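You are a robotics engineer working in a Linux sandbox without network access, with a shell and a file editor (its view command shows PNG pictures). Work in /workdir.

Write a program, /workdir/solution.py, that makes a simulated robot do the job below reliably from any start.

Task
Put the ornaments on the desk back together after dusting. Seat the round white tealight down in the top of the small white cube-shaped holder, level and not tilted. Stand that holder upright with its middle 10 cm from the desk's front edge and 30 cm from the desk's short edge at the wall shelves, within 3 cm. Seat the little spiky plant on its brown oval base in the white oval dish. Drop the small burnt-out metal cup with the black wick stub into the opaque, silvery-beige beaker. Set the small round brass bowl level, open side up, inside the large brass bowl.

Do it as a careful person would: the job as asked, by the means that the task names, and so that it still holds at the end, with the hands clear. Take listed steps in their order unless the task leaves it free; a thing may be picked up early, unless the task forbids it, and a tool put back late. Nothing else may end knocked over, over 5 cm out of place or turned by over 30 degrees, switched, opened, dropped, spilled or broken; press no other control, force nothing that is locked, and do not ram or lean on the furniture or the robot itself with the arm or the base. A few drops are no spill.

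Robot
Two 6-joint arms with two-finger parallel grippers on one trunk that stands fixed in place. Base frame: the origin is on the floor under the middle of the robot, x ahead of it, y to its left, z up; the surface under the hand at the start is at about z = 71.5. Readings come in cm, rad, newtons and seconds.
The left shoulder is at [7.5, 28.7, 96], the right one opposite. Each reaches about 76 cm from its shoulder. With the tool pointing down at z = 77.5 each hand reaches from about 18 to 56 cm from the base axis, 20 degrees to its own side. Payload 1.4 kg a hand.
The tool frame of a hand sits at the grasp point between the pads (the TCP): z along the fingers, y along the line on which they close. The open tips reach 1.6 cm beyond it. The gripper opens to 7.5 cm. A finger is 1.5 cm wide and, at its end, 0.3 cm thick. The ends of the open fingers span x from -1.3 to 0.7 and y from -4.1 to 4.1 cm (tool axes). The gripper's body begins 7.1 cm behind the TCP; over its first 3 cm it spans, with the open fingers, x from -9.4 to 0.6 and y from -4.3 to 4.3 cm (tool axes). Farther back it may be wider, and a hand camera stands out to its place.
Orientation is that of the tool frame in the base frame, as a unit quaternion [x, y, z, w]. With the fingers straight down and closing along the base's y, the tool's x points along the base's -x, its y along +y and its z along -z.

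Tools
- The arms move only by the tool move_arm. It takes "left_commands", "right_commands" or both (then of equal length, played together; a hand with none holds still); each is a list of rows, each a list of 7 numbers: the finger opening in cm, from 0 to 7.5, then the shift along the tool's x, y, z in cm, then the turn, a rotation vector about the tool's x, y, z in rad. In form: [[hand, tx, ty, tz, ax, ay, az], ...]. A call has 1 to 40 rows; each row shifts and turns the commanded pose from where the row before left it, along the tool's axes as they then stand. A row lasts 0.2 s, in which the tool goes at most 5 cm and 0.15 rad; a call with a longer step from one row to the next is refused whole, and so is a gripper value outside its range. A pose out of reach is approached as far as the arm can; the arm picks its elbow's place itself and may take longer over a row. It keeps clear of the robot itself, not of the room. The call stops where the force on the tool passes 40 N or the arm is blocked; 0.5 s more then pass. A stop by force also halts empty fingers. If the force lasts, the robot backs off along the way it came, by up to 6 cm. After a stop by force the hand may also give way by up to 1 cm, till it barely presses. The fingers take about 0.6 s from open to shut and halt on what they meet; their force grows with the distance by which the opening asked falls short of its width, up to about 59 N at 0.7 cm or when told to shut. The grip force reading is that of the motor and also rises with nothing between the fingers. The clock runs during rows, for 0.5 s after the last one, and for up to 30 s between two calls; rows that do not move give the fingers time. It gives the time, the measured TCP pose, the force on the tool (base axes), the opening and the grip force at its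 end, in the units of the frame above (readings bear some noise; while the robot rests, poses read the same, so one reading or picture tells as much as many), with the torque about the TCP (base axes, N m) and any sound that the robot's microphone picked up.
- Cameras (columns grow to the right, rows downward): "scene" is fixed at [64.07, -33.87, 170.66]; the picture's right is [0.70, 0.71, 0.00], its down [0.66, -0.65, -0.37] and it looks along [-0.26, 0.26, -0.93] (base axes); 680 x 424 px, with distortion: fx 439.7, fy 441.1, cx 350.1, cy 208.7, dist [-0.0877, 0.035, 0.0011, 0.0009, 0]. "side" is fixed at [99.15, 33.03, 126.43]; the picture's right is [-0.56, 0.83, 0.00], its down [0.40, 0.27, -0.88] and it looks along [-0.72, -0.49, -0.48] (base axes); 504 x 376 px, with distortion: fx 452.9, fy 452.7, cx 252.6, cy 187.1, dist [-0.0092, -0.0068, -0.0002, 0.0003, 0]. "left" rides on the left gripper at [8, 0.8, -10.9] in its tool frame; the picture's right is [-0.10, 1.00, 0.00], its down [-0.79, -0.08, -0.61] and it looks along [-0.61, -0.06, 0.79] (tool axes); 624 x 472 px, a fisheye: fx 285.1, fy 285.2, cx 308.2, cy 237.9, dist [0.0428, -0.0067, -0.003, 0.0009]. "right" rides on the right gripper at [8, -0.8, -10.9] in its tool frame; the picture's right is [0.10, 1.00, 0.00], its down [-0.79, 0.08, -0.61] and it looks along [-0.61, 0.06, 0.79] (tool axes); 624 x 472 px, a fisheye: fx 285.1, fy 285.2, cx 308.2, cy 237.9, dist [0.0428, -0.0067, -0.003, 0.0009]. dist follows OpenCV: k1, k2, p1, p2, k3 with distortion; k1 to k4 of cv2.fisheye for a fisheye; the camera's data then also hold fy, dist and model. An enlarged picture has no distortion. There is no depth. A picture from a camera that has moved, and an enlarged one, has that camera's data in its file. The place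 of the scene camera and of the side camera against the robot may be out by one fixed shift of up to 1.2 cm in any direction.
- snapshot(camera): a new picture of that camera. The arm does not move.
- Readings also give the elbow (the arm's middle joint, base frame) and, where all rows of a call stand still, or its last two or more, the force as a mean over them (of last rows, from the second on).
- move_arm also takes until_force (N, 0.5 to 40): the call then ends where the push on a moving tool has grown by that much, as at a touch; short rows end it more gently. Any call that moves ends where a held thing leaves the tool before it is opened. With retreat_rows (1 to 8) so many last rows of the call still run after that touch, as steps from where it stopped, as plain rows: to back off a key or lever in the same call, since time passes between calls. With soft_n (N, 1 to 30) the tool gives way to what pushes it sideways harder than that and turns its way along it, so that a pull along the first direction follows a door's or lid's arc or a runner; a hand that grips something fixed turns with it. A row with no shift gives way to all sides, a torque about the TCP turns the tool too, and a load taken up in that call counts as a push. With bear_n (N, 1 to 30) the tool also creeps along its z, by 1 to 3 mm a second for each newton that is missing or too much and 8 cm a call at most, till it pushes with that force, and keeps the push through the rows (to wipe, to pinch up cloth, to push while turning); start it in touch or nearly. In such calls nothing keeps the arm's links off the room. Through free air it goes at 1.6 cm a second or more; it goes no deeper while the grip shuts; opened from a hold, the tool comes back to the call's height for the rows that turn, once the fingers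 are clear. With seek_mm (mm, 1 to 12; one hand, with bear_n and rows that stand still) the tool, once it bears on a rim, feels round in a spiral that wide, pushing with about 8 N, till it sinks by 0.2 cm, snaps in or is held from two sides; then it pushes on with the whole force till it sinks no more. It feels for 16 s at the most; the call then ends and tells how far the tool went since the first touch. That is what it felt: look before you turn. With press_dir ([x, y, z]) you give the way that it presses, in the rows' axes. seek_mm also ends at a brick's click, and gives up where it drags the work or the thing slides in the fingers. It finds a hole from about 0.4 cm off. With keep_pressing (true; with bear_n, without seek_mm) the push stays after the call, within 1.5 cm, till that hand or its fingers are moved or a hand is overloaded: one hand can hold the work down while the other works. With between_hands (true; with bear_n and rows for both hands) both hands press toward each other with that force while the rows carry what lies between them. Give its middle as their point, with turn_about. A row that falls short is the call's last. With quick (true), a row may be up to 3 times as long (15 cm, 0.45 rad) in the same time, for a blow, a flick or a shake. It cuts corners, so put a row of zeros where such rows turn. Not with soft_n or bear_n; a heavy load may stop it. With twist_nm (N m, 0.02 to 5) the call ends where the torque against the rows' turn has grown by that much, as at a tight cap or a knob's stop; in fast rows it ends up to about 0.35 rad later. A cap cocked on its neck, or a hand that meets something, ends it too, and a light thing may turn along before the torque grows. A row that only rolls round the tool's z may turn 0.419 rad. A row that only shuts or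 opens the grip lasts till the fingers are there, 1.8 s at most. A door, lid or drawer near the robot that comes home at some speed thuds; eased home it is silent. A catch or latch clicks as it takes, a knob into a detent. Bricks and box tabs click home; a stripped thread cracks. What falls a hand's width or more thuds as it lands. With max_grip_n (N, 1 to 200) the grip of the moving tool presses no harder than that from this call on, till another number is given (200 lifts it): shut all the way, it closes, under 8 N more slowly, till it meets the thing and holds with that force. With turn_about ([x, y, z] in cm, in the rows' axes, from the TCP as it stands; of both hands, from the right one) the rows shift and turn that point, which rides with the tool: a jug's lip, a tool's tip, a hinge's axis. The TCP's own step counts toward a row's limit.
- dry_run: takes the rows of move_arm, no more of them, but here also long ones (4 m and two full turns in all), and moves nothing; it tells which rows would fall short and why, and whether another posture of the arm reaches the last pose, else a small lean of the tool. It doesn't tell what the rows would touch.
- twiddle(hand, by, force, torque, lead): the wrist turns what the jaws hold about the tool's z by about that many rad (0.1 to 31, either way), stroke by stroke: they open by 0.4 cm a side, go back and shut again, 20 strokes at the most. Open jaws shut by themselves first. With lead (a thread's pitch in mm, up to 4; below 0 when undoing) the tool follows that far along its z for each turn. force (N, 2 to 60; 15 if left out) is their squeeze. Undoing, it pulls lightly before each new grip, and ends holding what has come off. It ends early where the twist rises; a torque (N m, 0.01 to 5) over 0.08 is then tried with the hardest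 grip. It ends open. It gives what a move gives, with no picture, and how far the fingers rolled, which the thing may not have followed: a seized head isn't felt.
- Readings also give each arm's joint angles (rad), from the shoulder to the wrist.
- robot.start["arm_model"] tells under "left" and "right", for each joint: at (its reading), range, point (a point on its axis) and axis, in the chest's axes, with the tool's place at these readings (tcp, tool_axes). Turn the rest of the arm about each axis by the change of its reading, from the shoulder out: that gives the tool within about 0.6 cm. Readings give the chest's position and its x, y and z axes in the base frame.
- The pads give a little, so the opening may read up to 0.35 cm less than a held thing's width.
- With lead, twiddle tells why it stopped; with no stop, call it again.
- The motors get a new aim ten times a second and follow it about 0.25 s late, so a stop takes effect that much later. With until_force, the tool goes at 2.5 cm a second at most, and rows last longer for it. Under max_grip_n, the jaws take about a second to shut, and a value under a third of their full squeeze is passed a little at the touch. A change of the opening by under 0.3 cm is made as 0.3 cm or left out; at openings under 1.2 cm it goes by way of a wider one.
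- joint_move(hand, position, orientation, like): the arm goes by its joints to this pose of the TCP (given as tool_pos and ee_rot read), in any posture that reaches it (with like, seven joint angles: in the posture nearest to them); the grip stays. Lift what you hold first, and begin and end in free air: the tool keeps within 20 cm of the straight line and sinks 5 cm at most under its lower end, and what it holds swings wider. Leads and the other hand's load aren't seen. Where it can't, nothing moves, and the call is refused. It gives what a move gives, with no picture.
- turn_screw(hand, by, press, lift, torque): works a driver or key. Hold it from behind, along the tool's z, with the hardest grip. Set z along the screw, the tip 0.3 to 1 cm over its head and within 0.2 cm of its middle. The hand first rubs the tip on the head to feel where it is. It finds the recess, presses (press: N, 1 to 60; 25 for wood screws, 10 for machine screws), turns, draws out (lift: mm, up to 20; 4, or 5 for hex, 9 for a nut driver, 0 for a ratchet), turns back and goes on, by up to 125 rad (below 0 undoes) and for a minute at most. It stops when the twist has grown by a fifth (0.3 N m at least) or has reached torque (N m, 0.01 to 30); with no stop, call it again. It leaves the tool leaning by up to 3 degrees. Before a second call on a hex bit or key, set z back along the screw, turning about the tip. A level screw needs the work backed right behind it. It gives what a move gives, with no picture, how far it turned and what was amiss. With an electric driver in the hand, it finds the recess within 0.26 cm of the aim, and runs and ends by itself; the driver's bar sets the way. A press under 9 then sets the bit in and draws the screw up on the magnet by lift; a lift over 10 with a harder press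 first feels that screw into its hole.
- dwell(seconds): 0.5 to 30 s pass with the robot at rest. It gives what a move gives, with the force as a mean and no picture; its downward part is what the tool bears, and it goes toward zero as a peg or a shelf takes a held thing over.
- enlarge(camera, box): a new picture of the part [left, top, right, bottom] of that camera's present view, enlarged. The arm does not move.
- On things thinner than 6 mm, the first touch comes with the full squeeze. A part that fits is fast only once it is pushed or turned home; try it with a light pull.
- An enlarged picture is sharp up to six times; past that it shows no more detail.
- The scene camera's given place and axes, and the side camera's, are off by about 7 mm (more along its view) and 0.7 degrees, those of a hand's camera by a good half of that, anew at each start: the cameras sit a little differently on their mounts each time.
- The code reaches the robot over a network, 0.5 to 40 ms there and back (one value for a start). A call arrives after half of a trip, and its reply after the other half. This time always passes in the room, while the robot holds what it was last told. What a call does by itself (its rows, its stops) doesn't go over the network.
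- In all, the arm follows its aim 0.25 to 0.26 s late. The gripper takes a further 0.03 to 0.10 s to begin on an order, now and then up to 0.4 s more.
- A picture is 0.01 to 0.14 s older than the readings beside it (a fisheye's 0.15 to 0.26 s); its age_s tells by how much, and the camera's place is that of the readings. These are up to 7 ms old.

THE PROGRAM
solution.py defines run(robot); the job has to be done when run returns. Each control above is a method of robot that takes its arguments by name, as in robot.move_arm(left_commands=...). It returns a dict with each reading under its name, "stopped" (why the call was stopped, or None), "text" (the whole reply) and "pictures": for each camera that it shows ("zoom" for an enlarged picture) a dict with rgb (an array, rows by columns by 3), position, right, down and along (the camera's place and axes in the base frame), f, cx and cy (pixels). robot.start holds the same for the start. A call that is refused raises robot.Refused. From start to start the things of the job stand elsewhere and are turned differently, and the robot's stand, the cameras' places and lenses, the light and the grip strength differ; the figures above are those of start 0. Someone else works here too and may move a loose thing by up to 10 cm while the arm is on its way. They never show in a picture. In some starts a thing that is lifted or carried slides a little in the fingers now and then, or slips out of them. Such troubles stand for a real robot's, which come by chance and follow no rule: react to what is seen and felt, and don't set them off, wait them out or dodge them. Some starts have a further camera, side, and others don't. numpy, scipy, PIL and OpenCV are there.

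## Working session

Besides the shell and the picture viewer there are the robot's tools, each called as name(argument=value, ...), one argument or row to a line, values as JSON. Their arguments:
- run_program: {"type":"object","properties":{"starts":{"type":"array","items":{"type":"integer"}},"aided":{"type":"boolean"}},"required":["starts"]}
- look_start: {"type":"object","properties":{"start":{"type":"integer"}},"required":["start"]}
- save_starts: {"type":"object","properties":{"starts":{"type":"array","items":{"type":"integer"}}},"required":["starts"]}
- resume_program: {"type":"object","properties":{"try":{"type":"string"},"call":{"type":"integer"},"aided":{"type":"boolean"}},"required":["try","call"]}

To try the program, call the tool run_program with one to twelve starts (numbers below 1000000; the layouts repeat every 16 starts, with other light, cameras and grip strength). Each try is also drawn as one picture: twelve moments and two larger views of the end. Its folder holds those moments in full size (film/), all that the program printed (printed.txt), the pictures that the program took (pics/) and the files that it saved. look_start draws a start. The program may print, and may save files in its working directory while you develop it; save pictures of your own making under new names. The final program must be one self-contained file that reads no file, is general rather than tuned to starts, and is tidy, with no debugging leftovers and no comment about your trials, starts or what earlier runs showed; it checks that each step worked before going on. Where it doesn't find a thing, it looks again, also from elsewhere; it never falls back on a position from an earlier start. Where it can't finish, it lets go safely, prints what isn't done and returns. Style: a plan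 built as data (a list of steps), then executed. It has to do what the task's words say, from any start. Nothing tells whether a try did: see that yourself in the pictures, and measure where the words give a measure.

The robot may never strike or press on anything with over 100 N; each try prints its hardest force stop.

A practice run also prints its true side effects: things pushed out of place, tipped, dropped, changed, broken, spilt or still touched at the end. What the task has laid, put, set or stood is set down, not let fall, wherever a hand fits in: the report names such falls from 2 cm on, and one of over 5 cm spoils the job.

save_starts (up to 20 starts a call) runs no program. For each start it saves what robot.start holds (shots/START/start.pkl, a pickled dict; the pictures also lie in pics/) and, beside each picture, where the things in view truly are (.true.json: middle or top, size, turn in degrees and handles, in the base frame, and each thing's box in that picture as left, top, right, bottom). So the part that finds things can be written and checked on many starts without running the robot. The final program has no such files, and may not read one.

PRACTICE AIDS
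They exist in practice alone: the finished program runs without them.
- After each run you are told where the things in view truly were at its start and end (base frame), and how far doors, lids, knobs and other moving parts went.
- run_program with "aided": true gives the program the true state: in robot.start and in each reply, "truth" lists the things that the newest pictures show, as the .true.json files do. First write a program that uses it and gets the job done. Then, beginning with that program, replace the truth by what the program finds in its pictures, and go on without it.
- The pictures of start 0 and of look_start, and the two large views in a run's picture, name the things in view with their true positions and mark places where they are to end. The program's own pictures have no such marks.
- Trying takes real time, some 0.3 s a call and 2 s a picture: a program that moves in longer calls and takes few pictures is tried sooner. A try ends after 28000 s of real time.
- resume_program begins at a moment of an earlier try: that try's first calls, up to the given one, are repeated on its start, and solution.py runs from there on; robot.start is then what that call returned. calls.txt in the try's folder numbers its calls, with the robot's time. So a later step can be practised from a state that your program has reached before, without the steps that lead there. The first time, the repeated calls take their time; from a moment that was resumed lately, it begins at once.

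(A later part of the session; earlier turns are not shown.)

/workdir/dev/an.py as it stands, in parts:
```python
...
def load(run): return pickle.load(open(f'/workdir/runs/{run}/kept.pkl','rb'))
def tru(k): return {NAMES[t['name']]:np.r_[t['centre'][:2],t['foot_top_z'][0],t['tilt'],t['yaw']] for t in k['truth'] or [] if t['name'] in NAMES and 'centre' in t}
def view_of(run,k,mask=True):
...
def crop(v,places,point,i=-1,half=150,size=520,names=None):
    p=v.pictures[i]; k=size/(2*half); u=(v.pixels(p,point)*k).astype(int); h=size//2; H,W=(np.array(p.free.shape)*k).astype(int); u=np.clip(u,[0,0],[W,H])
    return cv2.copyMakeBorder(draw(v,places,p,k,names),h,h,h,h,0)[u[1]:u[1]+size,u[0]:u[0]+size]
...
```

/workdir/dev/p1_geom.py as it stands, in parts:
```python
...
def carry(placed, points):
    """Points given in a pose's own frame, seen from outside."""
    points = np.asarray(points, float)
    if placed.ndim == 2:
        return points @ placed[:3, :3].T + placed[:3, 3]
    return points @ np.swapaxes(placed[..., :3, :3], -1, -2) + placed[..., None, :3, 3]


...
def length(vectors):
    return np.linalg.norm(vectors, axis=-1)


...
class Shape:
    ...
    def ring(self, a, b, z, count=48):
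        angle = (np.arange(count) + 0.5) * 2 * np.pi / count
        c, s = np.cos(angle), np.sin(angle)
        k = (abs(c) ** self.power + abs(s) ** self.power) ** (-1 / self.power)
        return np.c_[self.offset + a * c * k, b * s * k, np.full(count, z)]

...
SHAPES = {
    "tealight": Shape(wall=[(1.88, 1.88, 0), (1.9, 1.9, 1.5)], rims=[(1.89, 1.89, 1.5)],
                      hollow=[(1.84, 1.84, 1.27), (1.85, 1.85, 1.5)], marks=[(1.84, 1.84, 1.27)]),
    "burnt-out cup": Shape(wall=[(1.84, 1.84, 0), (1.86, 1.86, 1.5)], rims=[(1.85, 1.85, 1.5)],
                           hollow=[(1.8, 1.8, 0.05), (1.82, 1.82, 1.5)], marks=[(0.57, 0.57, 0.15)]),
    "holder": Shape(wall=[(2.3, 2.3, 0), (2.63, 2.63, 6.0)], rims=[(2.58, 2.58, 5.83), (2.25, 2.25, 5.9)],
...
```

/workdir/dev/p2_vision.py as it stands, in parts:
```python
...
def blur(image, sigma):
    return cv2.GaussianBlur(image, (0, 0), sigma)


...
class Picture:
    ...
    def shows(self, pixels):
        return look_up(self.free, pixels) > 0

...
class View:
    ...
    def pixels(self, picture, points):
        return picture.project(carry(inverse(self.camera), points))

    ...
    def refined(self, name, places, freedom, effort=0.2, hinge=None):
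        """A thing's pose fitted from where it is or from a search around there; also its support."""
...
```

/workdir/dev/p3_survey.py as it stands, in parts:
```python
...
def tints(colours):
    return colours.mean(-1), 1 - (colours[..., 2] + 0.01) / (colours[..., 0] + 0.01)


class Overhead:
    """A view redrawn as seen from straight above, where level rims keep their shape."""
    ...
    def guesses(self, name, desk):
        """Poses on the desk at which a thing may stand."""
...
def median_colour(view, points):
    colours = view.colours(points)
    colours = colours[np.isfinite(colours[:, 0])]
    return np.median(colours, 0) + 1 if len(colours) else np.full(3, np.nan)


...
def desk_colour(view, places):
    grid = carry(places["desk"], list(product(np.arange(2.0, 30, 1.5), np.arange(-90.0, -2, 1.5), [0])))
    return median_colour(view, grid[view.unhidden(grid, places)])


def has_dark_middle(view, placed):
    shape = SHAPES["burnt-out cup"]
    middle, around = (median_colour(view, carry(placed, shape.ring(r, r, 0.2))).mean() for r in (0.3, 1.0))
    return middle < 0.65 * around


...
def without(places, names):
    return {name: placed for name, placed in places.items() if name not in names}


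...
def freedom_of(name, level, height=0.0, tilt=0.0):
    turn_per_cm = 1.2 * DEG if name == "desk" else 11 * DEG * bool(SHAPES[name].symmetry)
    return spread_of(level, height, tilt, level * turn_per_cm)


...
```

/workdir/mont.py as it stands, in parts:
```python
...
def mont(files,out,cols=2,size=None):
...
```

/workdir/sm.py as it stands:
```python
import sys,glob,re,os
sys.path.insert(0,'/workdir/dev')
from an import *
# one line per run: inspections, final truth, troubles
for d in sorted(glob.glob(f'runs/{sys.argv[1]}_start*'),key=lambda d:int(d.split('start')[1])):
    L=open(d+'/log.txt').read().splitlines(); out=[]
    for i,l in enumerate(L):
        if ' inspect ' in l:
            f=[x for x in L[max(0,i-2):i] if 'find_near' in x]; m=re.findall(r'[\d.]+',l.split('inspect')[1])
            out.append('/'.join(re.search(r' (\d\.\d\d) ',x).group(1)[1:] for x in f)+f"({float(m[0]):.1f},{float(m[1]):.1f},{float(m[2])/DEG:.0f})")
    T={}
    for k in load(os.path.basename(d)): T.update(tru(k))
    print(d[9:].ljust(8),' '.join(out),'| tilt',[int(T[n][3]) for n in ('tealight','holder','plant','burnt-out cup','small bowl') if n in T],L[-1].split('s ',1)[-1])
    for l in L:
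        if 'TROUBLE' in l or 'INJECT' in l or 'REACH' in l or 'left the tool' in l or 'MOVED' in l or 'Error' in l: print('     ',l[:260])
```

run_program(
  starts=[54,64,65,66,67,68,69,71,72,73,74,75],
  aided=true,
)

```text
start 54: the program ran to its end; ended at 403 s after 252 calls; force stops 0; side effects: none; picture: runs/017_start54/film.png
truly, at the start (base frame, cm): tealight middle [42.6, 4.3, 72.3], turned -41.0 degrees; tealight holder top [28.7, -1.8, 75.3], turned 63.0 degrees; tealight holder middle [28.7, -1.8, 74.5], turned 63.0 degrees; desk top [66.5, -35.0, 71.5], turned -90.0 degrees; air plant middle [29.3, 23.0, 77.2], turned -104.0 degrees; white dish top [43.9, 27.8, 72.1], turned 87.0 degrees; spent tealight middle [34.3, -8.9, 72.3], turned 109.0 degrees; candle glass middle [43.0, -7.1, 76.2], turned -170.0 degrees; small metal bowl middle [30.2, -30.1, 74.2], turned 86.0 degrees; metal bowl top [53.0, -24.0, 71.9], turned -90.0 degrees; large metal bowl middle [53.0, -24.0, 75.2], turned -90.0 degrees; oval dish middle [43.9, 27.8, 74.3], turned 87.0 degrees; massage ball middle [61.0, 7.0, 75.2], turned -90.0 degrees; massage ball middle [61.0, -1.0, 75.2], turned -90.0 degrees
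truly, at the end (base frame, cm): tealight middle [34.0, 10.3, 76.1], turned -104.0 degrees; tealight holder top [33.8, 10.4, 75.3], turned 76.0 degrees; tealight holder middle [33.8, 10.4, 74.5], turned 76.0 degrees; desk top [66.5, -35.0, 71.5], turned -90.0 degrees; air plant middle [43.9, 27.4, 77.8], turned -92.0 degrees; white dish top [43.9, 27.8, 72.1], turned 87.0 degrees; spent tealight middle [43.0, -7.1, 73.1], turned -101.0 degrees; candle glass middle [43.0, -7.1, 76.2], turned -170.0 degrees; small metal bowl middle [53.8, -23.9, 74.6], turned 138.0 degrees; metal bowl top [53.0, -24.0, 71.9], turned -89.0 degrees; timer dial middle [35.4, -76.6, 75.9], turned to 0.0 degrees (shut 0.0, open 270.0); stretch timer middle [35.0, -80.0, 73.3], turned -90.0 degrees
truly, parts that move: timer dial turns from 0 (shut) to 270 (open) degrees: 0 at the start, 0 to 0 on the way, 0 at the end
Setback: the tealight is not where it was
All done.

start 64: the program ran to its end; ended at 685 s after 468 calls; force stops 0; side effects: none; picture: runs/017_start64/film.png
truly, at the start (base frame, cm): tealight middle [51.4, 0.8, 72.3], turned 65.0 degrees; tealight holder top [33.1, -0.3, 75.3], turned -137.0 degrees; tealight holder middle [33.1, -0.3, 74.5], turned -137.0 degrees; desk top [71.5, -40.0, 71.5], turned -90.0 degrees; air plant middle [33.7, 16.9, 77.2], turned -164.0 degrees; white dish top [50.0, 15.0, 72.1], turned -90.0 degrees; spent tealight middle [34.6, -14.8, 72.3], turned 110.0 degrees; candle glass middle [48.0, -10.8, 76.2], turned 127.0 degrees; small metal bowl middle [35.4, -41.9, 74.2], turned -177.0 degrees; metal bowl top [58.0, -29.0, 71.9], turned -90.0 degrees; large metal bowl middle [58.0, -29.0, 75.2], turned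 -90.0 degrees; oval dish middle [50.0, 15.0, 74.3], turned -90.0 degrees
truly, at the end (base frame, cm): tealight middle [38.8, 5.3, 77.7], turned -62.0 degrees; tealight holder top [38.8, 5.1, 75.3], turned 30.0 degrees; tealight holder middle [38.8, 5.1, 74.5], turned 30.0 degrees; desk top [71.5, -40.0, 71.5], turned -90.0 degrees; air plant middle [49.9, 14.8, 77.8], turned -90.0 degrees; white dish top [50.0, 15.0, 72.1], turned -90.0 degrees; spent tealight middle [38.8, 5.1, 76.1], turned -23.0 degrees; candle glass middle [48.0, -10.8, 76.2], turned 127.0 degrees; small metal bowl middle [58.9, -29.0, 74.6], turned -112.0 degrees; metal bowl top [58.0, -29.0, 71.9], turned -90.0 degrees
Setback: the tealight does not sit right
Setback: the burnt-out cup is not found
Setback: the burnt-out cup is not found
Setback: the burnt-out cup is still missing
Setback: the burnt-out cup is still missing
Setback: the burnt-out cup is still missing
Setback: the burnt-out cup is still missing
Setback: the burnt-out cup is still missing
Setback: the burnt-out cup is still missing
Not done: drop the burnt-out cup into the beaker

start 65: the program ran to its end; ended at 376 s after 235 calls; force stops 0; side effects: none; picture: runs/017_start65/film.png
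truly, at the start (base frame, cm): tealight middle [59.3, -3.3, 72.3], turned -123.0 degrees; tealight holder top [37.7, -1.6, 75.3], turned 68.0 degrees; tealight holder middle [37.7, -1.6, 74.5], turned 68.0 degrees; desk top [76.5, -40.0, 71.5], turned -90.0 degrees; air plant middle [39.0, 22.5, 77.2], turned -160.0 degrees; white dish top [54.8, 21.9, 72.1], turned 71.0 degrees; spent tealight middle [42.6, -11.4, 72.3], turned 75.0 degrees; candle glass middle [55.7, -12.1, 76.2], turned 172.0 degrees; small metal bowl middle [39.7, -27.5, 74.2], turned -180.0 degrees; metal bowl top [63.0, -29.0, 71.9], turned -90.0 degrees; oval dish middle [54.8, 21.9, 74.3], turned 71.0 degrees; large metal bowl middle [63.0, -29.0, 75.2], turned -90.0 degrees
truly, at the end (base frame, cm): tealight middle [44.2, 4.7, 76.1], turned 177.0 degrees; tealight holder top [44.2, 4.9, 75.3], turned 46.0 degrees; tealight holder middle [44.2, 4.9, 74.5], turned 46.0 degrees; desk top [76.5, -40.0, 71.5], turned -90.0 degrees; air plant middle [54.6, 22.3, 77.8], turned 62.0 degrees; spent tealight middle [55.7, -12.2, 73.1], turned 120.0 degrees; candle glass middle [55.7, -12.1, 76.2], turned 172.0 degrees; small metal bowl middle [63.4, -29.0, 74.6], turned -122.0 degrees; metal bowl top [62.9, -29.0, 71.9], turned -90.0 degrees
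All done.

start 66: the program ran to its end; ended at 396 s after 249 calls; force stops 0; side effects: none; picture: runs/017_start66/film.png
truly, at the start (base frame, cm): tealight middle [42.0, -10.5, 72.3], turned 64.0 degrees; tealight holder top [39.6, -3.7, 75.3], turned 178.0 degrees; tealight holder middle [39.6, -3.7, 74.5], turned 178.0 degrees; desk top [71.5, -35.0, 71.5], turned -90.0 degrees; air plant middle [33.4, 30.6, 77.2], turned 90.0 degrees; white dish top [51.3, 12.9, 72.1], turned 92.0 degrees; spent tealight middle [35.6, -12.5, 72.3], turned -100.0 degrees; candle glass middle [54.1, -3.8, 76.2], turned 7.0 degrees; small metal bowl middle [36.5, -33.0, 74.2], turned 6.0 degrees; metal bowl top [58.0, -24.0, 71.9], turned -90.0 degrees; oval dish middle [51.3, 12.9, 74.3], turned 92.0 degrees; large metal bowl middle [58.0, -24.0, 75.2], turned -90.0 degrees
truly, at the end (base frame, cm): tealight middle [38.7, 10.7, 76.1], turned 2.0 degrees; tealight holder top [38.6, 10.7, 75.3], turned 105.0 degrees; tealight holder middle [38.6, 10.7, 74.5], turned 105.0 degrees; desk top [71.5, -35.0, 71.5], turned -90.0 degrees; air plant middle [50.6, 12.9, 77.8], turned -88.0 degrees; spent tealight middle [54.1, -3.8, 73.1], turned -30.0 degrees; candle glass middle [54.1, -3.8, 76.2], turned 7.0 degrees; small metal bowl middle [58.9, -23.8, 74.6], turned 74.0 degrees; metal bowl top [58.0, -24.0, 71.9], turned -90.0 degrees; timer dial middle [40.4, -76.6, 75.9], turned to 0.0 degrees (shut 0.0, open 270.0)
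truly, parts that move: timer dial turns from 0 (shut) to 270 (open) degrees: 0 at the start, 0 to 0 on the way, 0 at the end
All done.

start 67: the program ran to its end; ended at 376 s after 245 calls; force stops 0; side effects: none; picture: runs/017_start67/film.png
truly, at the start (base frame, cm): tealight middle [32.1, 4.7, 72.3], turned -150.0 degrees; tealight holder top [37.1, -4.9, 75.3], turned -97.0 degrees; tealight holder middle [37.1, -4.9, 74.5], turned -97.0 degrees; desk top [71.5, -35.0, 71.5], turned -90.0 degrees; air plant middle [36.8, 20.9, 77.2], turned 154.0 degrees; white dish top [50.0, 20.0, 72.1], turned -90.0 degrees; spent tealight middle [31.1, -11.4, 72.3], turned -161.0 degrees; candle glass middle [49.9, -3.0, 76.2], turned -80.0 degrees; small metal bowl middle [35.2, -23.5, 74.2], turned -84.0 degrees; metal bowl top [58.0, -24.0, 71.9], turned -90.0 degrees; oval dish middle [50.0, 20.0, 74.3], turned -90.0 degrees; large metal bowl middle [58.0, -24.0, 75.2], turned -90.0 degrees
truly, at the end (base frame, cm): tealight middle [39.0, 10.4, 76.1], turned 63.0 degrees; tealight holder top [38.8, 10.4, 75.3], turned -45.0 degrees; tealight holder middle [38.8, 10.4, 74.5], turned -45.0 degrees; desk top [71.5, -35.0, 71.5], turned -90.0 degrees; air plant middle [50.2, 19.9, 77.8], turned -88.0 degrees; spent tealight middle [49.9, -3.1, 73.1], turned -78.0 degrees; candle glass middle [49.9, -3.0, 76.2], turned -80.0 degrees; small metal bowl middle [58.8, -23.9, 74.6], turned -29.0 degrees; metal bowl top [58.0, -24.0, 71.9], turned -90.0 degrees; timer dial middle [40.4, -76.6, 75.9], turned to 0.0 degrees (shut 0.0, open 270.0)
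truly, parts that move: timer dial turns from 0 (shut) to 270 (open) degrees: 0 at the start, 0 to 0 on the way, 0 at the end
All done.

start 68: the program ran to its end; ended at 385 s after 257 calls; force stops 0; side effects: none; picture: runs/017_start68/film.png
truly, at the start (base frame, cm): tealight middle [53.2, 9.7, 72.3], turned 179.0 degrees; tealight holder top [40.4, 4.1, 75.3], turned -3.0 degrees; tealight holder middle [40.4, 4.1, 74.5], turned -3.0 degrees; desk top [71.5, -30.0, 71.5], turned -90.0 degrees; air plant middle [35.2, 28.4, 77.2], turned -17.0 degrees; white dish top [49.6, 29.4, 72.1], turned -98.0 degrees; spent tealight middle [37.9, -3.2, 72.3], turned -2.0 degrees; candle glass middle [50.5, -1.0, 76.2], turned -87.0 degrees; small metal bowl middle [35.6, -18.6, 74.2], turned -175.0 degrees; metal bowl top [57.8, -18.1, 71.9], turned 178.0 degrees; oval dish middle [49.6, 29.4, 74.3], turned -98.0 degrees; large metal bowl middle [57.8, -18.1, 75.2], turned 178.0 degrees
truly, at the end (base frame, cm): tealight middle [39.1, 15.0, 76.1], turned 142.0 degrees; tealight holder top [39.0, 14.9, 75.3], turned -1.0 degrees; tealight holder middle [39.0, 14.9, 74.5], turned -1.0 degrees; desk top [71.5, -30.0, 71.5], turned -90.0 degrees; air plant middle [49.7, 29.3, 77.8], turned 78.0 degrees; spent tealight middle [50.6, -0.9, 73.1], turned 36.0 degrees; candle glass middle [50.5, -1.0, 76.2], turned -87.0 degrees; small metal bowl middle [58.2, -18.1, 74.6], turned 113.0 degrees; metal bowl top [57.8, -18.1, 71.9], turned 178.0 degrees; timer dial middle [40.4, -71.6, 75.9], turned to 0.0 degrees (shut 0.0, open 270.0); stretch timer middle [40.0, -75.0, 73.3], turned -90.0 degrees; start key middle [38.7, -79.5, 75.1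], slid to -0.0 (shut 0.0, open 0.2)
truly, parts that move: timer dial turns from 0 (shut) to 270 (open) degrees: 0 at the start, 0 to 0 on the way, 0 at the end; start key slides from 0 (shut) to 2 (open) mm: -0 at the start, -0 to -0 on the way, -0 at the end
All done.

start 69: the program ran to its end; ended at 367 s after 259 calls; force stops 0; side effects: none; picture: runs/017_start69/film.png
truly, at the start (base frame, cm): tealight middle [46.3, 10.5, 72.3], turned 78.0 degrees; tealight holder top [33.5, -1.5, 75.3], turned -16.0 degrees; tealight holder middle [33.5, -1.5, 74.5], turned -16.0 degrees; air plant middle [32.0, 30.0, 77.2], turned 105.0 degrees; white dish top [44.4, 25.0, 72.1], turned -80.0 degrees; spent tealight middle [31.8, -9.5, 72.3], turned -116.0 degrees; candle glass middle [44.6, -2.1, 76.2], turned -37.0 degrees; small metal bowl middle [33.5, -30.5, 74.2], turned 89.0 degrees; metal bowl top [53.0, -24.0, 71.9], turned -90.0 degrees; oval dish middle [44.4, 25.0, 74.3], turned -80.0 degrees; large metal bowl middle [53.0, -24.0, 75.2], turned -90.0 degrees; massage ball middle [61.0, -1.0, 75.2], turned -90.0 degrees
truly, at the end (base frame, cm): tealight middle [33.6, 10.3, 76.1], turned 70.0 degrees; tealight holder top [33.6, 10.3, 75.3], turned 45.0 degrees; tealight holder middle [33.6, 10.3, 74.5], turned 45.0 degrees; desk top [66.5, -35.0, 71.5], turned -90.0 degrees; air plant middle [44.8, 24.9, 77.8], turned 97.0 degrees; spent tealight middle [44.7, -2.1, 73.1], turned -49.0 degrees; candle glass middle [44.6, -2.1, 76.2], turned -37.0 degrees; small metal bowl middle [53.7, -23.9, 74.6], turned 53.0 degrees; metal bowl top [53.0, -24.0, 71.9], turned -90.0 degrees; timer dial middle [35.4, -76.6, 75.9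], turned to 0.0 degrees (shut 0.0, open 270.0); stretch timer middle [35.0, -80.0, 73.3], turned -90.0 degrees
truly, parts that move: timer dial turns from 0 (shut) to 270 (open) degrees: 0 at the start, 0 to 0 on the way, 0 at the end
All done.

start 71: the program ran to its end; ended at 375 s after 258 calls; force stops 0; side effects: none; picture: runs/017_start71/film.png
truly, at the start (base frame, cm): tealight middle [53.8, 6.3, 72.3], turned 7.0 degrees; tealight holder top [31.7, 10.6, 75.3], turned -52.0 degrees; tealight holder middle [31.7, 10.6, 74.5], turned -52.0 degrees; desk top [71.5, -35.0, 71.5], turned -90.0 degrees; air plant middle [35.5, 34.0, 77.2], turned -152.0 degrees; white dish top [50.0, 20.0, 72.1], turned -90.0 degrees; spent tealight middle [31.9, -10.0, 72.3], turned -108.0 degrees; candle glass middle [48.0, -3.3, 76.2], turned -128.0 degrees; small metal bowl middle [36.4, -30.9, 74.2], turned -162.0 degrees; metal bowl top [58.0, -24.0, 71.9], turned -90.0 degrees; large metal bowl middle [58.0, -24.0, 75.2], turned -90.0 degrees; oval dish middle [50.0, 20.0, 74.3], turned -90.0 degrees
truly, at the end (base frame, cm): tealight middle [38.3, 10.5, 76.1], turned 88.0 degrees; tealight holder top [38.4, 10.5, 75.3], turned 150.0 degrees; tealight holder middle [38.4, 10.5, 74.5], turned 150.0 degrees; desk top [71.5, -35.0, 71.5], turned -90.0 degrees; air plant middle [50.2, 19.9, 77.8], turned -88.0 degrees; white dish top [50.0, 20.0, 72.1], turned -90.0 degrees; spent tealight middle [47.6, -3.3, 73.1], turned -41.0 degrees; candle glass middle [48.0, -3.3, 76.2], turned -128.0 degrees; small metal bowl middle [58.8, -23.8, 74.6], turned -95.0 degrees; metal bowl top [58.0, -24.0, 71.9], turned -90.0 degrees; timer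 dial middle [40.4, -76.6, 75.9], turned to 0.0 degrees (shut 0.0, open 270.0)
truly, parts that move: timer dial turns from 0 (shut) to 270 (open) degrees: 0 at the start, 0 to 0 on the way, 0 at the end
All done.

start 72: the program ran to its end; ended at 408 s after 275 calls; force stops 0; side effects: none; picture: runs/017_start72/film.png
truly, at the start (base frame, cm): tealight middle [56.2, 16.5, 72.3], turned -69.0 degrees; tealight holder top [43.9, 3.5, 75.3], turned -22.0 degrees; tealight holder middle [43.9, 3.5, 74.5], turned -22.0 degrees; desk top [76.5, -30.0, 71.5], turned -90.0 degrees; air plant middle [38.9, 29.3, 77.2], turned -1.0 degrees; white dish top [51.7, 31.5, 72.1], turned -95.0 degrees; spent tealight middle [38.3, -7.7, 72.3], turned -14.0 degrees; candle glass middle [55.4, -0.3, 76.2], turned 33.0 degrees; small metal bowl middle [40.1, -24.3, 74.2], turned -87.0 degrees; metal bowl top [61.4, -19.2, 71.9], turned -174.0 degrees; oval dish middle [51.7, 31.5, 74.3], turned -95.0 degrees
truly, at the end (base frame, cm): tealight middle [44.0, 15.3, 76.1], turned 6.0 degrees; tealight holder top [44.0, 15.1, 75.3], turned 151.0 degrees; tealight holder middle [44.0, 15.1, 74.5], turned 151.0 degrees; desk top [76.5, -30.0, 71.5], turned -90.0 degrees; air plant middle [51.3, 31.6, 77.8], turned -91.0 degrees; spent tealight middle [55.2, -0.6, 73.1], turned 38.0 degrees; candle glass middle [55.4, -0.3, 76.2], turned 33.0 degrees; small metal bowl middle [62.0, -18.7, 74.6], turned -28.0 degrees; metal bowl top [61.4, -19.2, 71.9], turned -174.0 degrees; timer dial middle [45.5, -71.5, 75.9], turned to 0.0 degrees (shut 0.0, open 270.0)
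truly, parts that move: timer dial turns from 0 (shut) to 270 (open) degrees: 0 at the start, 0 to 0 on the way, 0 at the end
All done.

start 73: the program ran to its end; ended at 394 s after 256 calls; force stops 0; side effects: none; picture: runs/017_start73/film.png
truly, at the start (base frame, cm): tealight middle [36.0, 4.9, 72.3], turned 128.0 degrees; tealight holder top [34.5, -6.8, 75.3], turned 98.0 degrees; tealight holder middle [34.5, -6.8, 74.5], turned 98.0 degrees; desk top [71.5, -40.0, 71.5], turned -90.0 degrees; air plant middle [36.0, 14.5, 77.2], turned 36.0 degrees; white dish top [51.3, 21.8, 72.1], turned -90.0 degrees; spent tealight middle [31.0, -15.6, 72.3], turned -149.0 degrees; candle glass middle [52.7, -7.9, 76.2], turned 129.0 degrees; small metal bowl middle [36.2, -30.2, 74.2], turned -161.0 degrees; metal bowl top [58.0, -29.0, 71.9], turned -90.0 degrees; oval dish middle [51.3, 21.8, 74.3], turned -90.0 degrees; large metal bowl middle [58.0, -29.0, 75.2], turned -90.0 degrees
truly, at the end (base frame, cm): tealight middle [38.7, 5.0, 76.1], turned 59.0 degrees; tealight holder top [38.8, 5.0, 75.3], turned -47.0 degrees; tealight holder middle [38.8, 5.0, 74.5], turned -47.0 degrees; desk top [71.5, -40.0, 71.5], turned -90.0 degrees; air plant middle [51.0, 21.2, 77.8], turned -89.0 degrees; spent tealight middle [52.6, -8.0, 73.1], turned -81.0 degrees; candle glass middle [52.7, -7.9, 76.2], turned 129.0 degrees; small metal bowl middle [59.0, -29.1, 74.6], turned -113.0 degrees; metal bowl top [58.0, -29.0, 71.9], turned -90.0 degrees
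All done.

start 74: the program ran to its end; ended at 361 s after 231 calls; force stops 0; side effects: none; picture: runs/017_start74/film.png
truly, at the start (base frame, cm): tealight middle [36.7, 9.3, 72.3], turned 54.0 degrees; tealight holder top [31.5, -11.9, 75.3], turned -174.0 degrees; tealight holder middle [31.5, -11.9, 74.5], turned -174.0 degrees; desk top [71.5, -35.0, 71.5], turned -90.0 degrees; air plant middle [32.9, 29.2, 77.2], turned -110.0 degrees; white dish top [50.1, 28.4, 72.1], turned -107.0 degrees; spent tealight middle [39.2, -14.0, 72.3], turned -150.0 degrees; candle glass middle [48.3, -1.7, 76.2], turned 94.0 degrees; small metal bowl middle [36.0, -34.4, 74.2], turned 86.0 degrees; metal bowl top [58.0, -24.0, 71.9], turned -90.0 degrees; oval dish middle [50.1, 28.4, 74.3], turned -107.0 degrees
truly, at the end (base frame, cm): tealight middle [39.1, 10.1, 76.1], turned 104.0 degrees; tealight holder top [39.1, 10.2, 75.3], turned -136.0 degrees; tealight holder middle [39.1, 10.2, 74.5], turned -136.0 degrees; desk top [71.5, -35.0, 71.5], turned -90.0 degrees; air plant middle [50.0, 28.4, 77.8], turned -108.0 degrees; white dish top [50.1, 28.4, 72.1], turned -107.0 degrees; spent tealight middle [48.1, -1.7, 73.1], turned -83.0 degrees; candle glass middle [48.3, -1.7, 76.2], turned 94.0 degrees; small metal bowl middle [58.8, -24.0, 74.6], turned 153.0 degrees; metal bowl top [58.0, -24.0, 71.9], turned -90.0 degrees; timer dial middle [40.4, -76.6, 75.9], turned to 0.0 degrees (shut 0.0, open 270.0)
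truly, parts that move: timer dial turns from 0 (shut) to 270 (open) degrees: 0 at the start, 0 to 0 on the way, 0 at the end
All done.

start 75: the program ran to its end; ended at 371 s after 256 calls; force stops 0; side effects: none; picture: runs/017_start75/film.png
truly, at the start (base frame, cm): tealight middle [37.7, 6.6, 72.3], turned 36.0 degrees; tealight holder top [39.4, -0.9, 75.3], turned 63.0 degrees; tealight holder middle [39.4, -0.9, 74.5], turned 63.0 degrees; desk top [76.5, -35.0, 71.5], turned -90.0 degrees; air plant middle [38.0, 30.1, 77.2], turned -115.0 degrees; white dish top [55.0, 20.0, 72.1], turned -90.0 degrees; spent tealight middle [36.1, -9.3, 72.3], turned 79.0 degrees; candle glass middle [50.1, -4.0, 76.2], turned 91.0 degrees; small metal bowl middle [42.5, -24.0, 74.2], turned -90.0 degrees; metal bowl top [63.0, -24.0, 71.9], turned -90.0 degrees; oval dish middle [55.0, 20.0, 74.3], turned -90.0 degrees
truly, at the end (base frame, cm): tealight middle [44.1, 10.5, 76.1], turned -108.0 degrees; tealight holder top [44.1, 10.5, 75.3], turned 121.0 degrees; tealight holder middle [44.1, 10.5, 74.5], turned 121.0 degrees; desk top [76.5, -35.0, 71.5], turned -90.0 degrees; air plant middle [55.2, 19.9, 77.8], turned -83.0 degrees; white dish top [55.0, 20.0, 72.1], turned -90.0 degrees; spent tealight middle [50.1, -4.3, 73.1], turned 137.0 degrees; candle glass middle [50.1, -4.0, 76.2], turned 91.0 degrees; small metal bowl middle [63.7, -23.7, 74.6], turned -39.0 degrees; metal bowl top [63.0, -24.0, 71.9], turned -90.0 degrees
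truly, parts that move: timer dial turns from 0 (shut) to 270 (open) degrees: 0 at the start, 0 to 0 on the way, 0 at the end
All done.
```

```bash
cd /workdir; python sm.py 017 | grep -v "still missing" | cut -c1-200; grep "survey" runs/017_start64/log.txt | head -16; cat > dev/t23.py <<'E'
from an import *
# crops of both discs in the first survey of many runs
ims=[]
for run in sys.argv[1:]:
    K=load(run); k=K[0]; v=view_of(run,k); T=tru(k); off=np.mean([k['places'][n][:2,3]-T[n][:2] for n in ('holder','beaker','small bowl') if n in T],0)
    for n in ('burnt-out cup','tealight'):
        p=np.r_[T[n][:2]+off,72]; i=[j for j,q in enumerate(v.pictures) if q.shows(v.pixels(q,p[None]))[0]][-1]
        u=v.pixels(v.pictures[i],p).astype(int); im=cv2.copyMakeBorder(v.pictures[i].rgb[...,::-1].copy(),45,45,45,45,0)[u[1]:u[1]+90,u[0]:u[0]+90]
        ims.append(cv2.resize(im,(200,200),interpolation=cv2.INTER_CUBIC))
mont(ims,'pics/a.png',6)
E
python dev/t23.py 017_start64 017_start65 017_start66 017_start67 017_start68 017_start69 017_start71 017_start72 017_start73
```

```text
start54  .82(0.2,0.1,4) .84/.90(0.3,0.0,0) .72(0.2,0.1,1) .98(0.2,0.1,1) .99(0.6,0.0,1) | tilt [0, 0, 0, 0, 0] real 1035.05 cpu 105.36
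      #18 34s TROUBLE the tealight is not where it was
start64  .95(1.2,0.0,2) .82(0.2,0.2,6) .79/.73(0.2,0.0,0) .69(0.2,0.1,1) .98(0.9,0.1,4) | tilt [0, 0, 0, 0, 0] real 1640.34 cpu 170.87
      #51 71s TROUBLE the tealight does not sit right
      #290 436s TROUBLE the burnt-out cup is not found
         m292 r n=9 g=7.5 d=[ 0.17 -0.04 -5.5 ] pos=[51.72, -47.35, 96.92] F=[-5.5, 1.9, -3.3] gap=7.5 gf=0.0  REACH ['row 6 (row 6: joint 4 at its end (1 is at the shoulder); short by 1.1 cm and 0.0 
         m294 r n=29 g=7.5 d=[26.1   2.27 -5.39] pos=[18.92, -51.72, 102.34] F=[2.1, -2.7, 1.3] gap=7.5 gf=0.1  REACH ['row 24 (row 24: joint 4 at its end (1 is at the shoulder); short by 1.6 cm and 0
      #373 569s TROUBLE the burnt-out cup is not found
         m375 r n=9 g=7.5 d=[ 0.18 -0.03 -5.5 ] pos=[51.82, -47.32, 96.72] F=[-2.5, 0.6, -1.4] gap=7.5 gf=0.0  REACH ['row 6 (row 6: joint 4 at its end (1 is at the shoulder); short by 1.1 cm and 0.0 
         m377 r n=29 g=7.5 d=[26.2   2.27 -5.46] pos=[19.52, -51.51, 102.41] F=[0.1, 0.1, -0.1] gap=7.5 gf=0.0  REACH ['row 23 (row 23: joint 4 at its end (1 is at the shoulder); short by 0.8 cm and 0
start65  .97(0.2,0.2,1) .71/.83(0.4,0.0,0) .63(0.5,0.2,3) .96(0.1,0.1,1) .99(0.3,0.1,1) | tilt [0, 0, 0, 0, 0] real 895.31 cpu 90.53
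start66  .99(0.0,0.3,2) .76/.91(0.2,0.0,0) .59(0.8,0.2,2) .88(0.2,0.3,1) .99(0.6,0.1,1) | tilt [0, 0, 0, 0, 0] real 976.02 cpu 99.65
      #18 32s MOVED the holder was moved
start67  .91(0.2,0.4,1) .69/.98(0.4,0.0,0) .61(0.3,0.1,1) .97(0.2,0.1,1) .98(0.8,0.1,2) | tilt [0, 0, 0, 0, 0] real 975.48 cpu 98.02
start68  .97(0.1,0.2,4) .75/.99(0.0,0.0,0) .59(0.2,0.1,0) .94(0.1,0.2,1) .99(0.5,0.1,3) | tilt [0, 0, 0, 0, 0] real 971.57 cpu 101.02
start69  .97(0.0,0.3,1) .69/.99(0.5,0.0,0) .57(0.6,0.1,5) .98(0.1,0.1,1) .99(0.7,0.1,0) | tilt [0, 0, 0, 0, 0] real 923.50 cpu 97.08
start71  .95(0.1,0.5,5) .68/.93(0.3,0.0,0) .67(0.0,0.3,2) .99(0.2,0.0,1) .97(0.6,0.0,1) | tilt [0, 0, 0, 0, 0] real 958.17 cpu 93.85
      #117 172s MOVED the plant was moved
start72  .96(0.3,0.3,6) .66/.88(0.1,0.0,0) .58(0.4,0.2,4) .79(0.3,0.2,4) .99(0.7,0.0,1) | tilt [0, 0, 0, 0, 0] real 965.02 cpu 98.47
start73  .99(0.1,0.2,1) .73/.00(0.2,0.0,0) .68(0.4,0.0,1) .97(0.1,0.1,1) .98(1.1,0.1,6) | tilt [0, 0, 0, 0, 0] real 981.51 cpu 98.60
start74  .99(0.2,0.2,2) .68/.99(0.3,0.0,0) .65(0.4,0.1,2) .99(0.1,0.3,1) .99(0.8,0.1,2) | tilt [0, 0, 0, 0, 0] real 880.13 cpu 94.32
         m2 r n=19 g=7.5 d=[-12.2  -37.11   1.14] pos=[22.46, -26.22, 102.8] F=[2.2, 1.0, 1.5] gap=7.5 gf=0.0  REACH ['row 7 (row 7: joint 4 at its end (1 is at the shoulder); short by 2.3 cm and 0.05
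start75  .94(0.2,0.2,0) .67/.99(0.4,0.0,0) .66(0.3,0.1,1) .96(0.2,0.0,1) .99(0.7,0.1,1) | tilt [0, 0, 0, 0, 0] real 946.12 cpu 92.88
#9 8s survey large bowl 0.83 [ 57.81 -29.21  71.5 ] yaw -0 tilt 0.0
#9 8s survey small bowl 0.95 [ 35.08 -41.93  71.5 ] yaw -0 tilt 0.0
#9 8s survey dish 0.61 [50.56 15.2  71.5 ] yaw 90 tilt 0.0
#9 8s survey beaker 0.79 [ 48.09 -10.73  71.5 ] yaw -0 tilt 0.0
#9 8s survey holder 0.80 [33.25 -0.02 71.5 ] yaw 42 tilt 0.0
#9 8s survey plant 0.72 [34.28 17.39 71.5 ] yaw -163 tilt 0.0
#9 8s survey burnt-out cup 0.00 None
#9 8s survey tealight 0.87 [ 35.17 -14.43  71.5 ] yaw -0 tilt 0.0
#61 80s survey large bowl 0.83 [ 57.81 -29.21  71.5 ] yaw -0 tilt 0.0
#61 80s survey small bowl 0.95 [ 35.09 -41.92  71.5 ] yaw -0 tilt 0.0
#61 80s survey dish 0.64 [50.49 15.42 71.5 ] yaw 88 tilt 0.0
#61 80s survey beaker 0.80 [ 48.09 -10.73  71.5 ] yaw -0 tilt 0.0
#61 80s survey holder 0.79 [34.24  0.77 71.5 ] yaw 62 tilt 0.0
#61 80s survey plant 0.72 [34.27 17.4  71.5 ] yaw -163 tilt 0.0
#61 80s survey burnt-out cup 0.47 [51.74  0.9  71.5 ] yaw 0 tilt 0.0
#61 80s survey tealight 0.76 [51.74  0.89 71.5 ] yaw 0 tilt 0.0
```

View /workdir/pics/a.png

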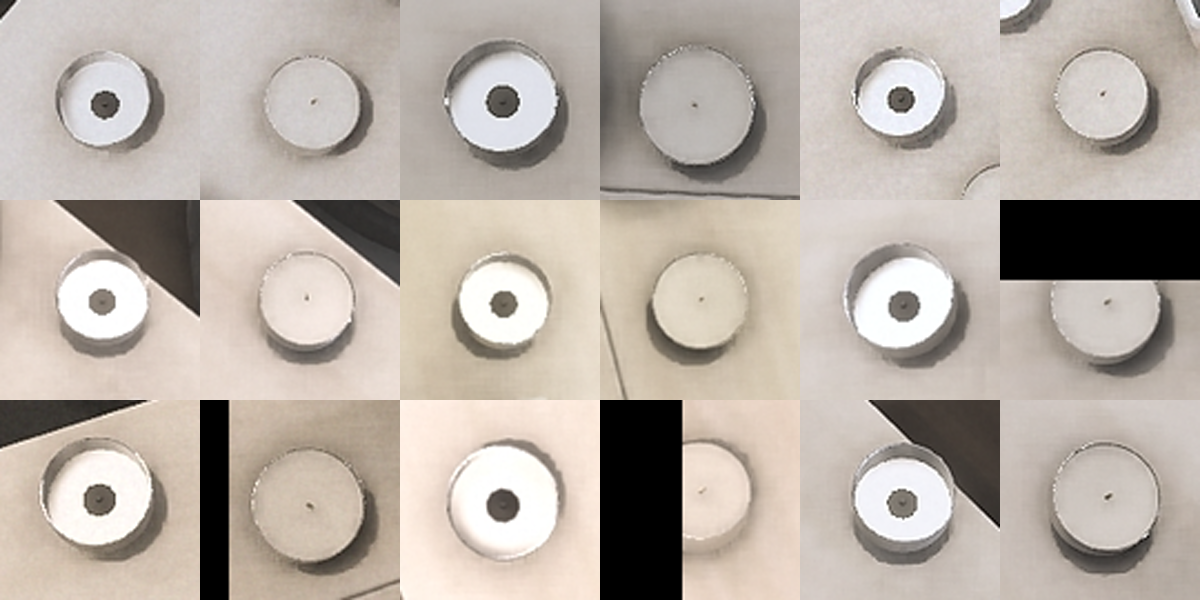

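```bash
cd /workdir; cat > dev/t24.py <<'E'
from an import *
run=sys.argv[1]; k=load(run)[0]; v=view_of(run,k); P=without(k['places'],['tealight','burnt-out cup']); desk=desk_colour(v,P); o=Overhead(v,8); T=tru(k); ims=[]
for name in ('burnt-out cup','tealight'):
    for g in o.guesses(name,desk):
        if length(g[:2,3]-T['burnt-out cup'][:2])<3:
            tr={**P,name:g.copy()}; tr[name],b,s=v.refined(name,tr,freedom_of(name,.7)); sh=SHAPES[name]; a,bb,z=sh.rims[-1]
            top=np.vstack([sh.ring(a*x,bb*x,z) for x in (.5,.7,.85)])
            print(name,g[:2,3],tr[name][:3,3],round(b,2),round(s,2),has_dark_middle(v,tr[name]),[median_colour(v,carry(tr[name],sh.ring(r,r,.2))).mean() for r in (.3,1)],tints(median_colour(v,carry(tr[name],top))/desk),desk)
            i=[j for j,q in enumerate(v.pictures) if q.shows(v.pixels(q,g[None,:3,3]))[0]][-1]
            ims.append(crop(v,tr,g[:3,3],i,45,300,[name]))
mont(ims,'pics/a.png',4); print([p.gain for p in v.pictures])
E
python dev/t24.py 017_start64
```

```text
burnt-out cup [ 35.24 -14.53] [ 35.19 -14.42  71.5 ] 0.73 1.0 False [np.float32(220.73102), np.float32(229.80011)] (np.float32(1.1192026), np.float32(-0.061812997)) [208.99 203.91 202.79]
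tealight [ 35.24 -14.53] [ 35.17 -14.43  71.5 ] 0.87 1.0 False [np.float32(198.5009), np.float32(230.14174)] (np.float32(1.1183566), np.float32(-0.059499145)) [208.99 203.91 202.79]
[array([1., 1., 1.], dtype=float32), array([0.67, 0.67, 0.66], dtype=float32), array([1.02, 1.02, 1.03], dtype=float32), array([0.98, 0.98, 0.98], dtype=float32), array([0.97, 0.97, 0.97], dtype=float32), array([1., 1., 1.], dtype=float32), array([1.01, 1.01, 1.01], dtype=float32)]
```

View /workdir/pics/a.png

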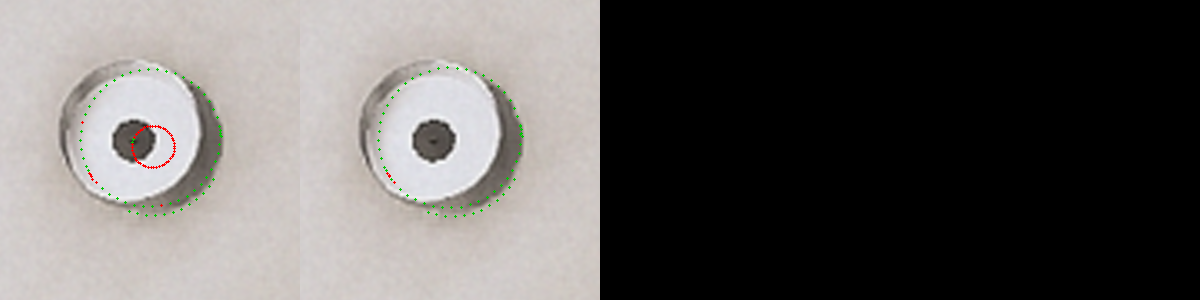

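```bash
cd /workdir; cat >> dev/t24.py <<'E'
print([g[:2,3] for g in o.guesses('burnt-out cup',desk)[-6:]])
b,_=tints(blur(o.rgb,1)/desk); cv2.imwrite('pics/a.png',np.clip(b*160,0,255).astype(np.uint8).T[::-1,::-1])
E
python dev/t24.py 017_start64 | tail -1
```

```text
[array([ 48.26, -64.45]), array([20.42, 59.26]), array([15.55, 55.14]), array([ 74.35, -64.45]), array([15.55, 59.26]), array([ 74.35, -43.35])]
```

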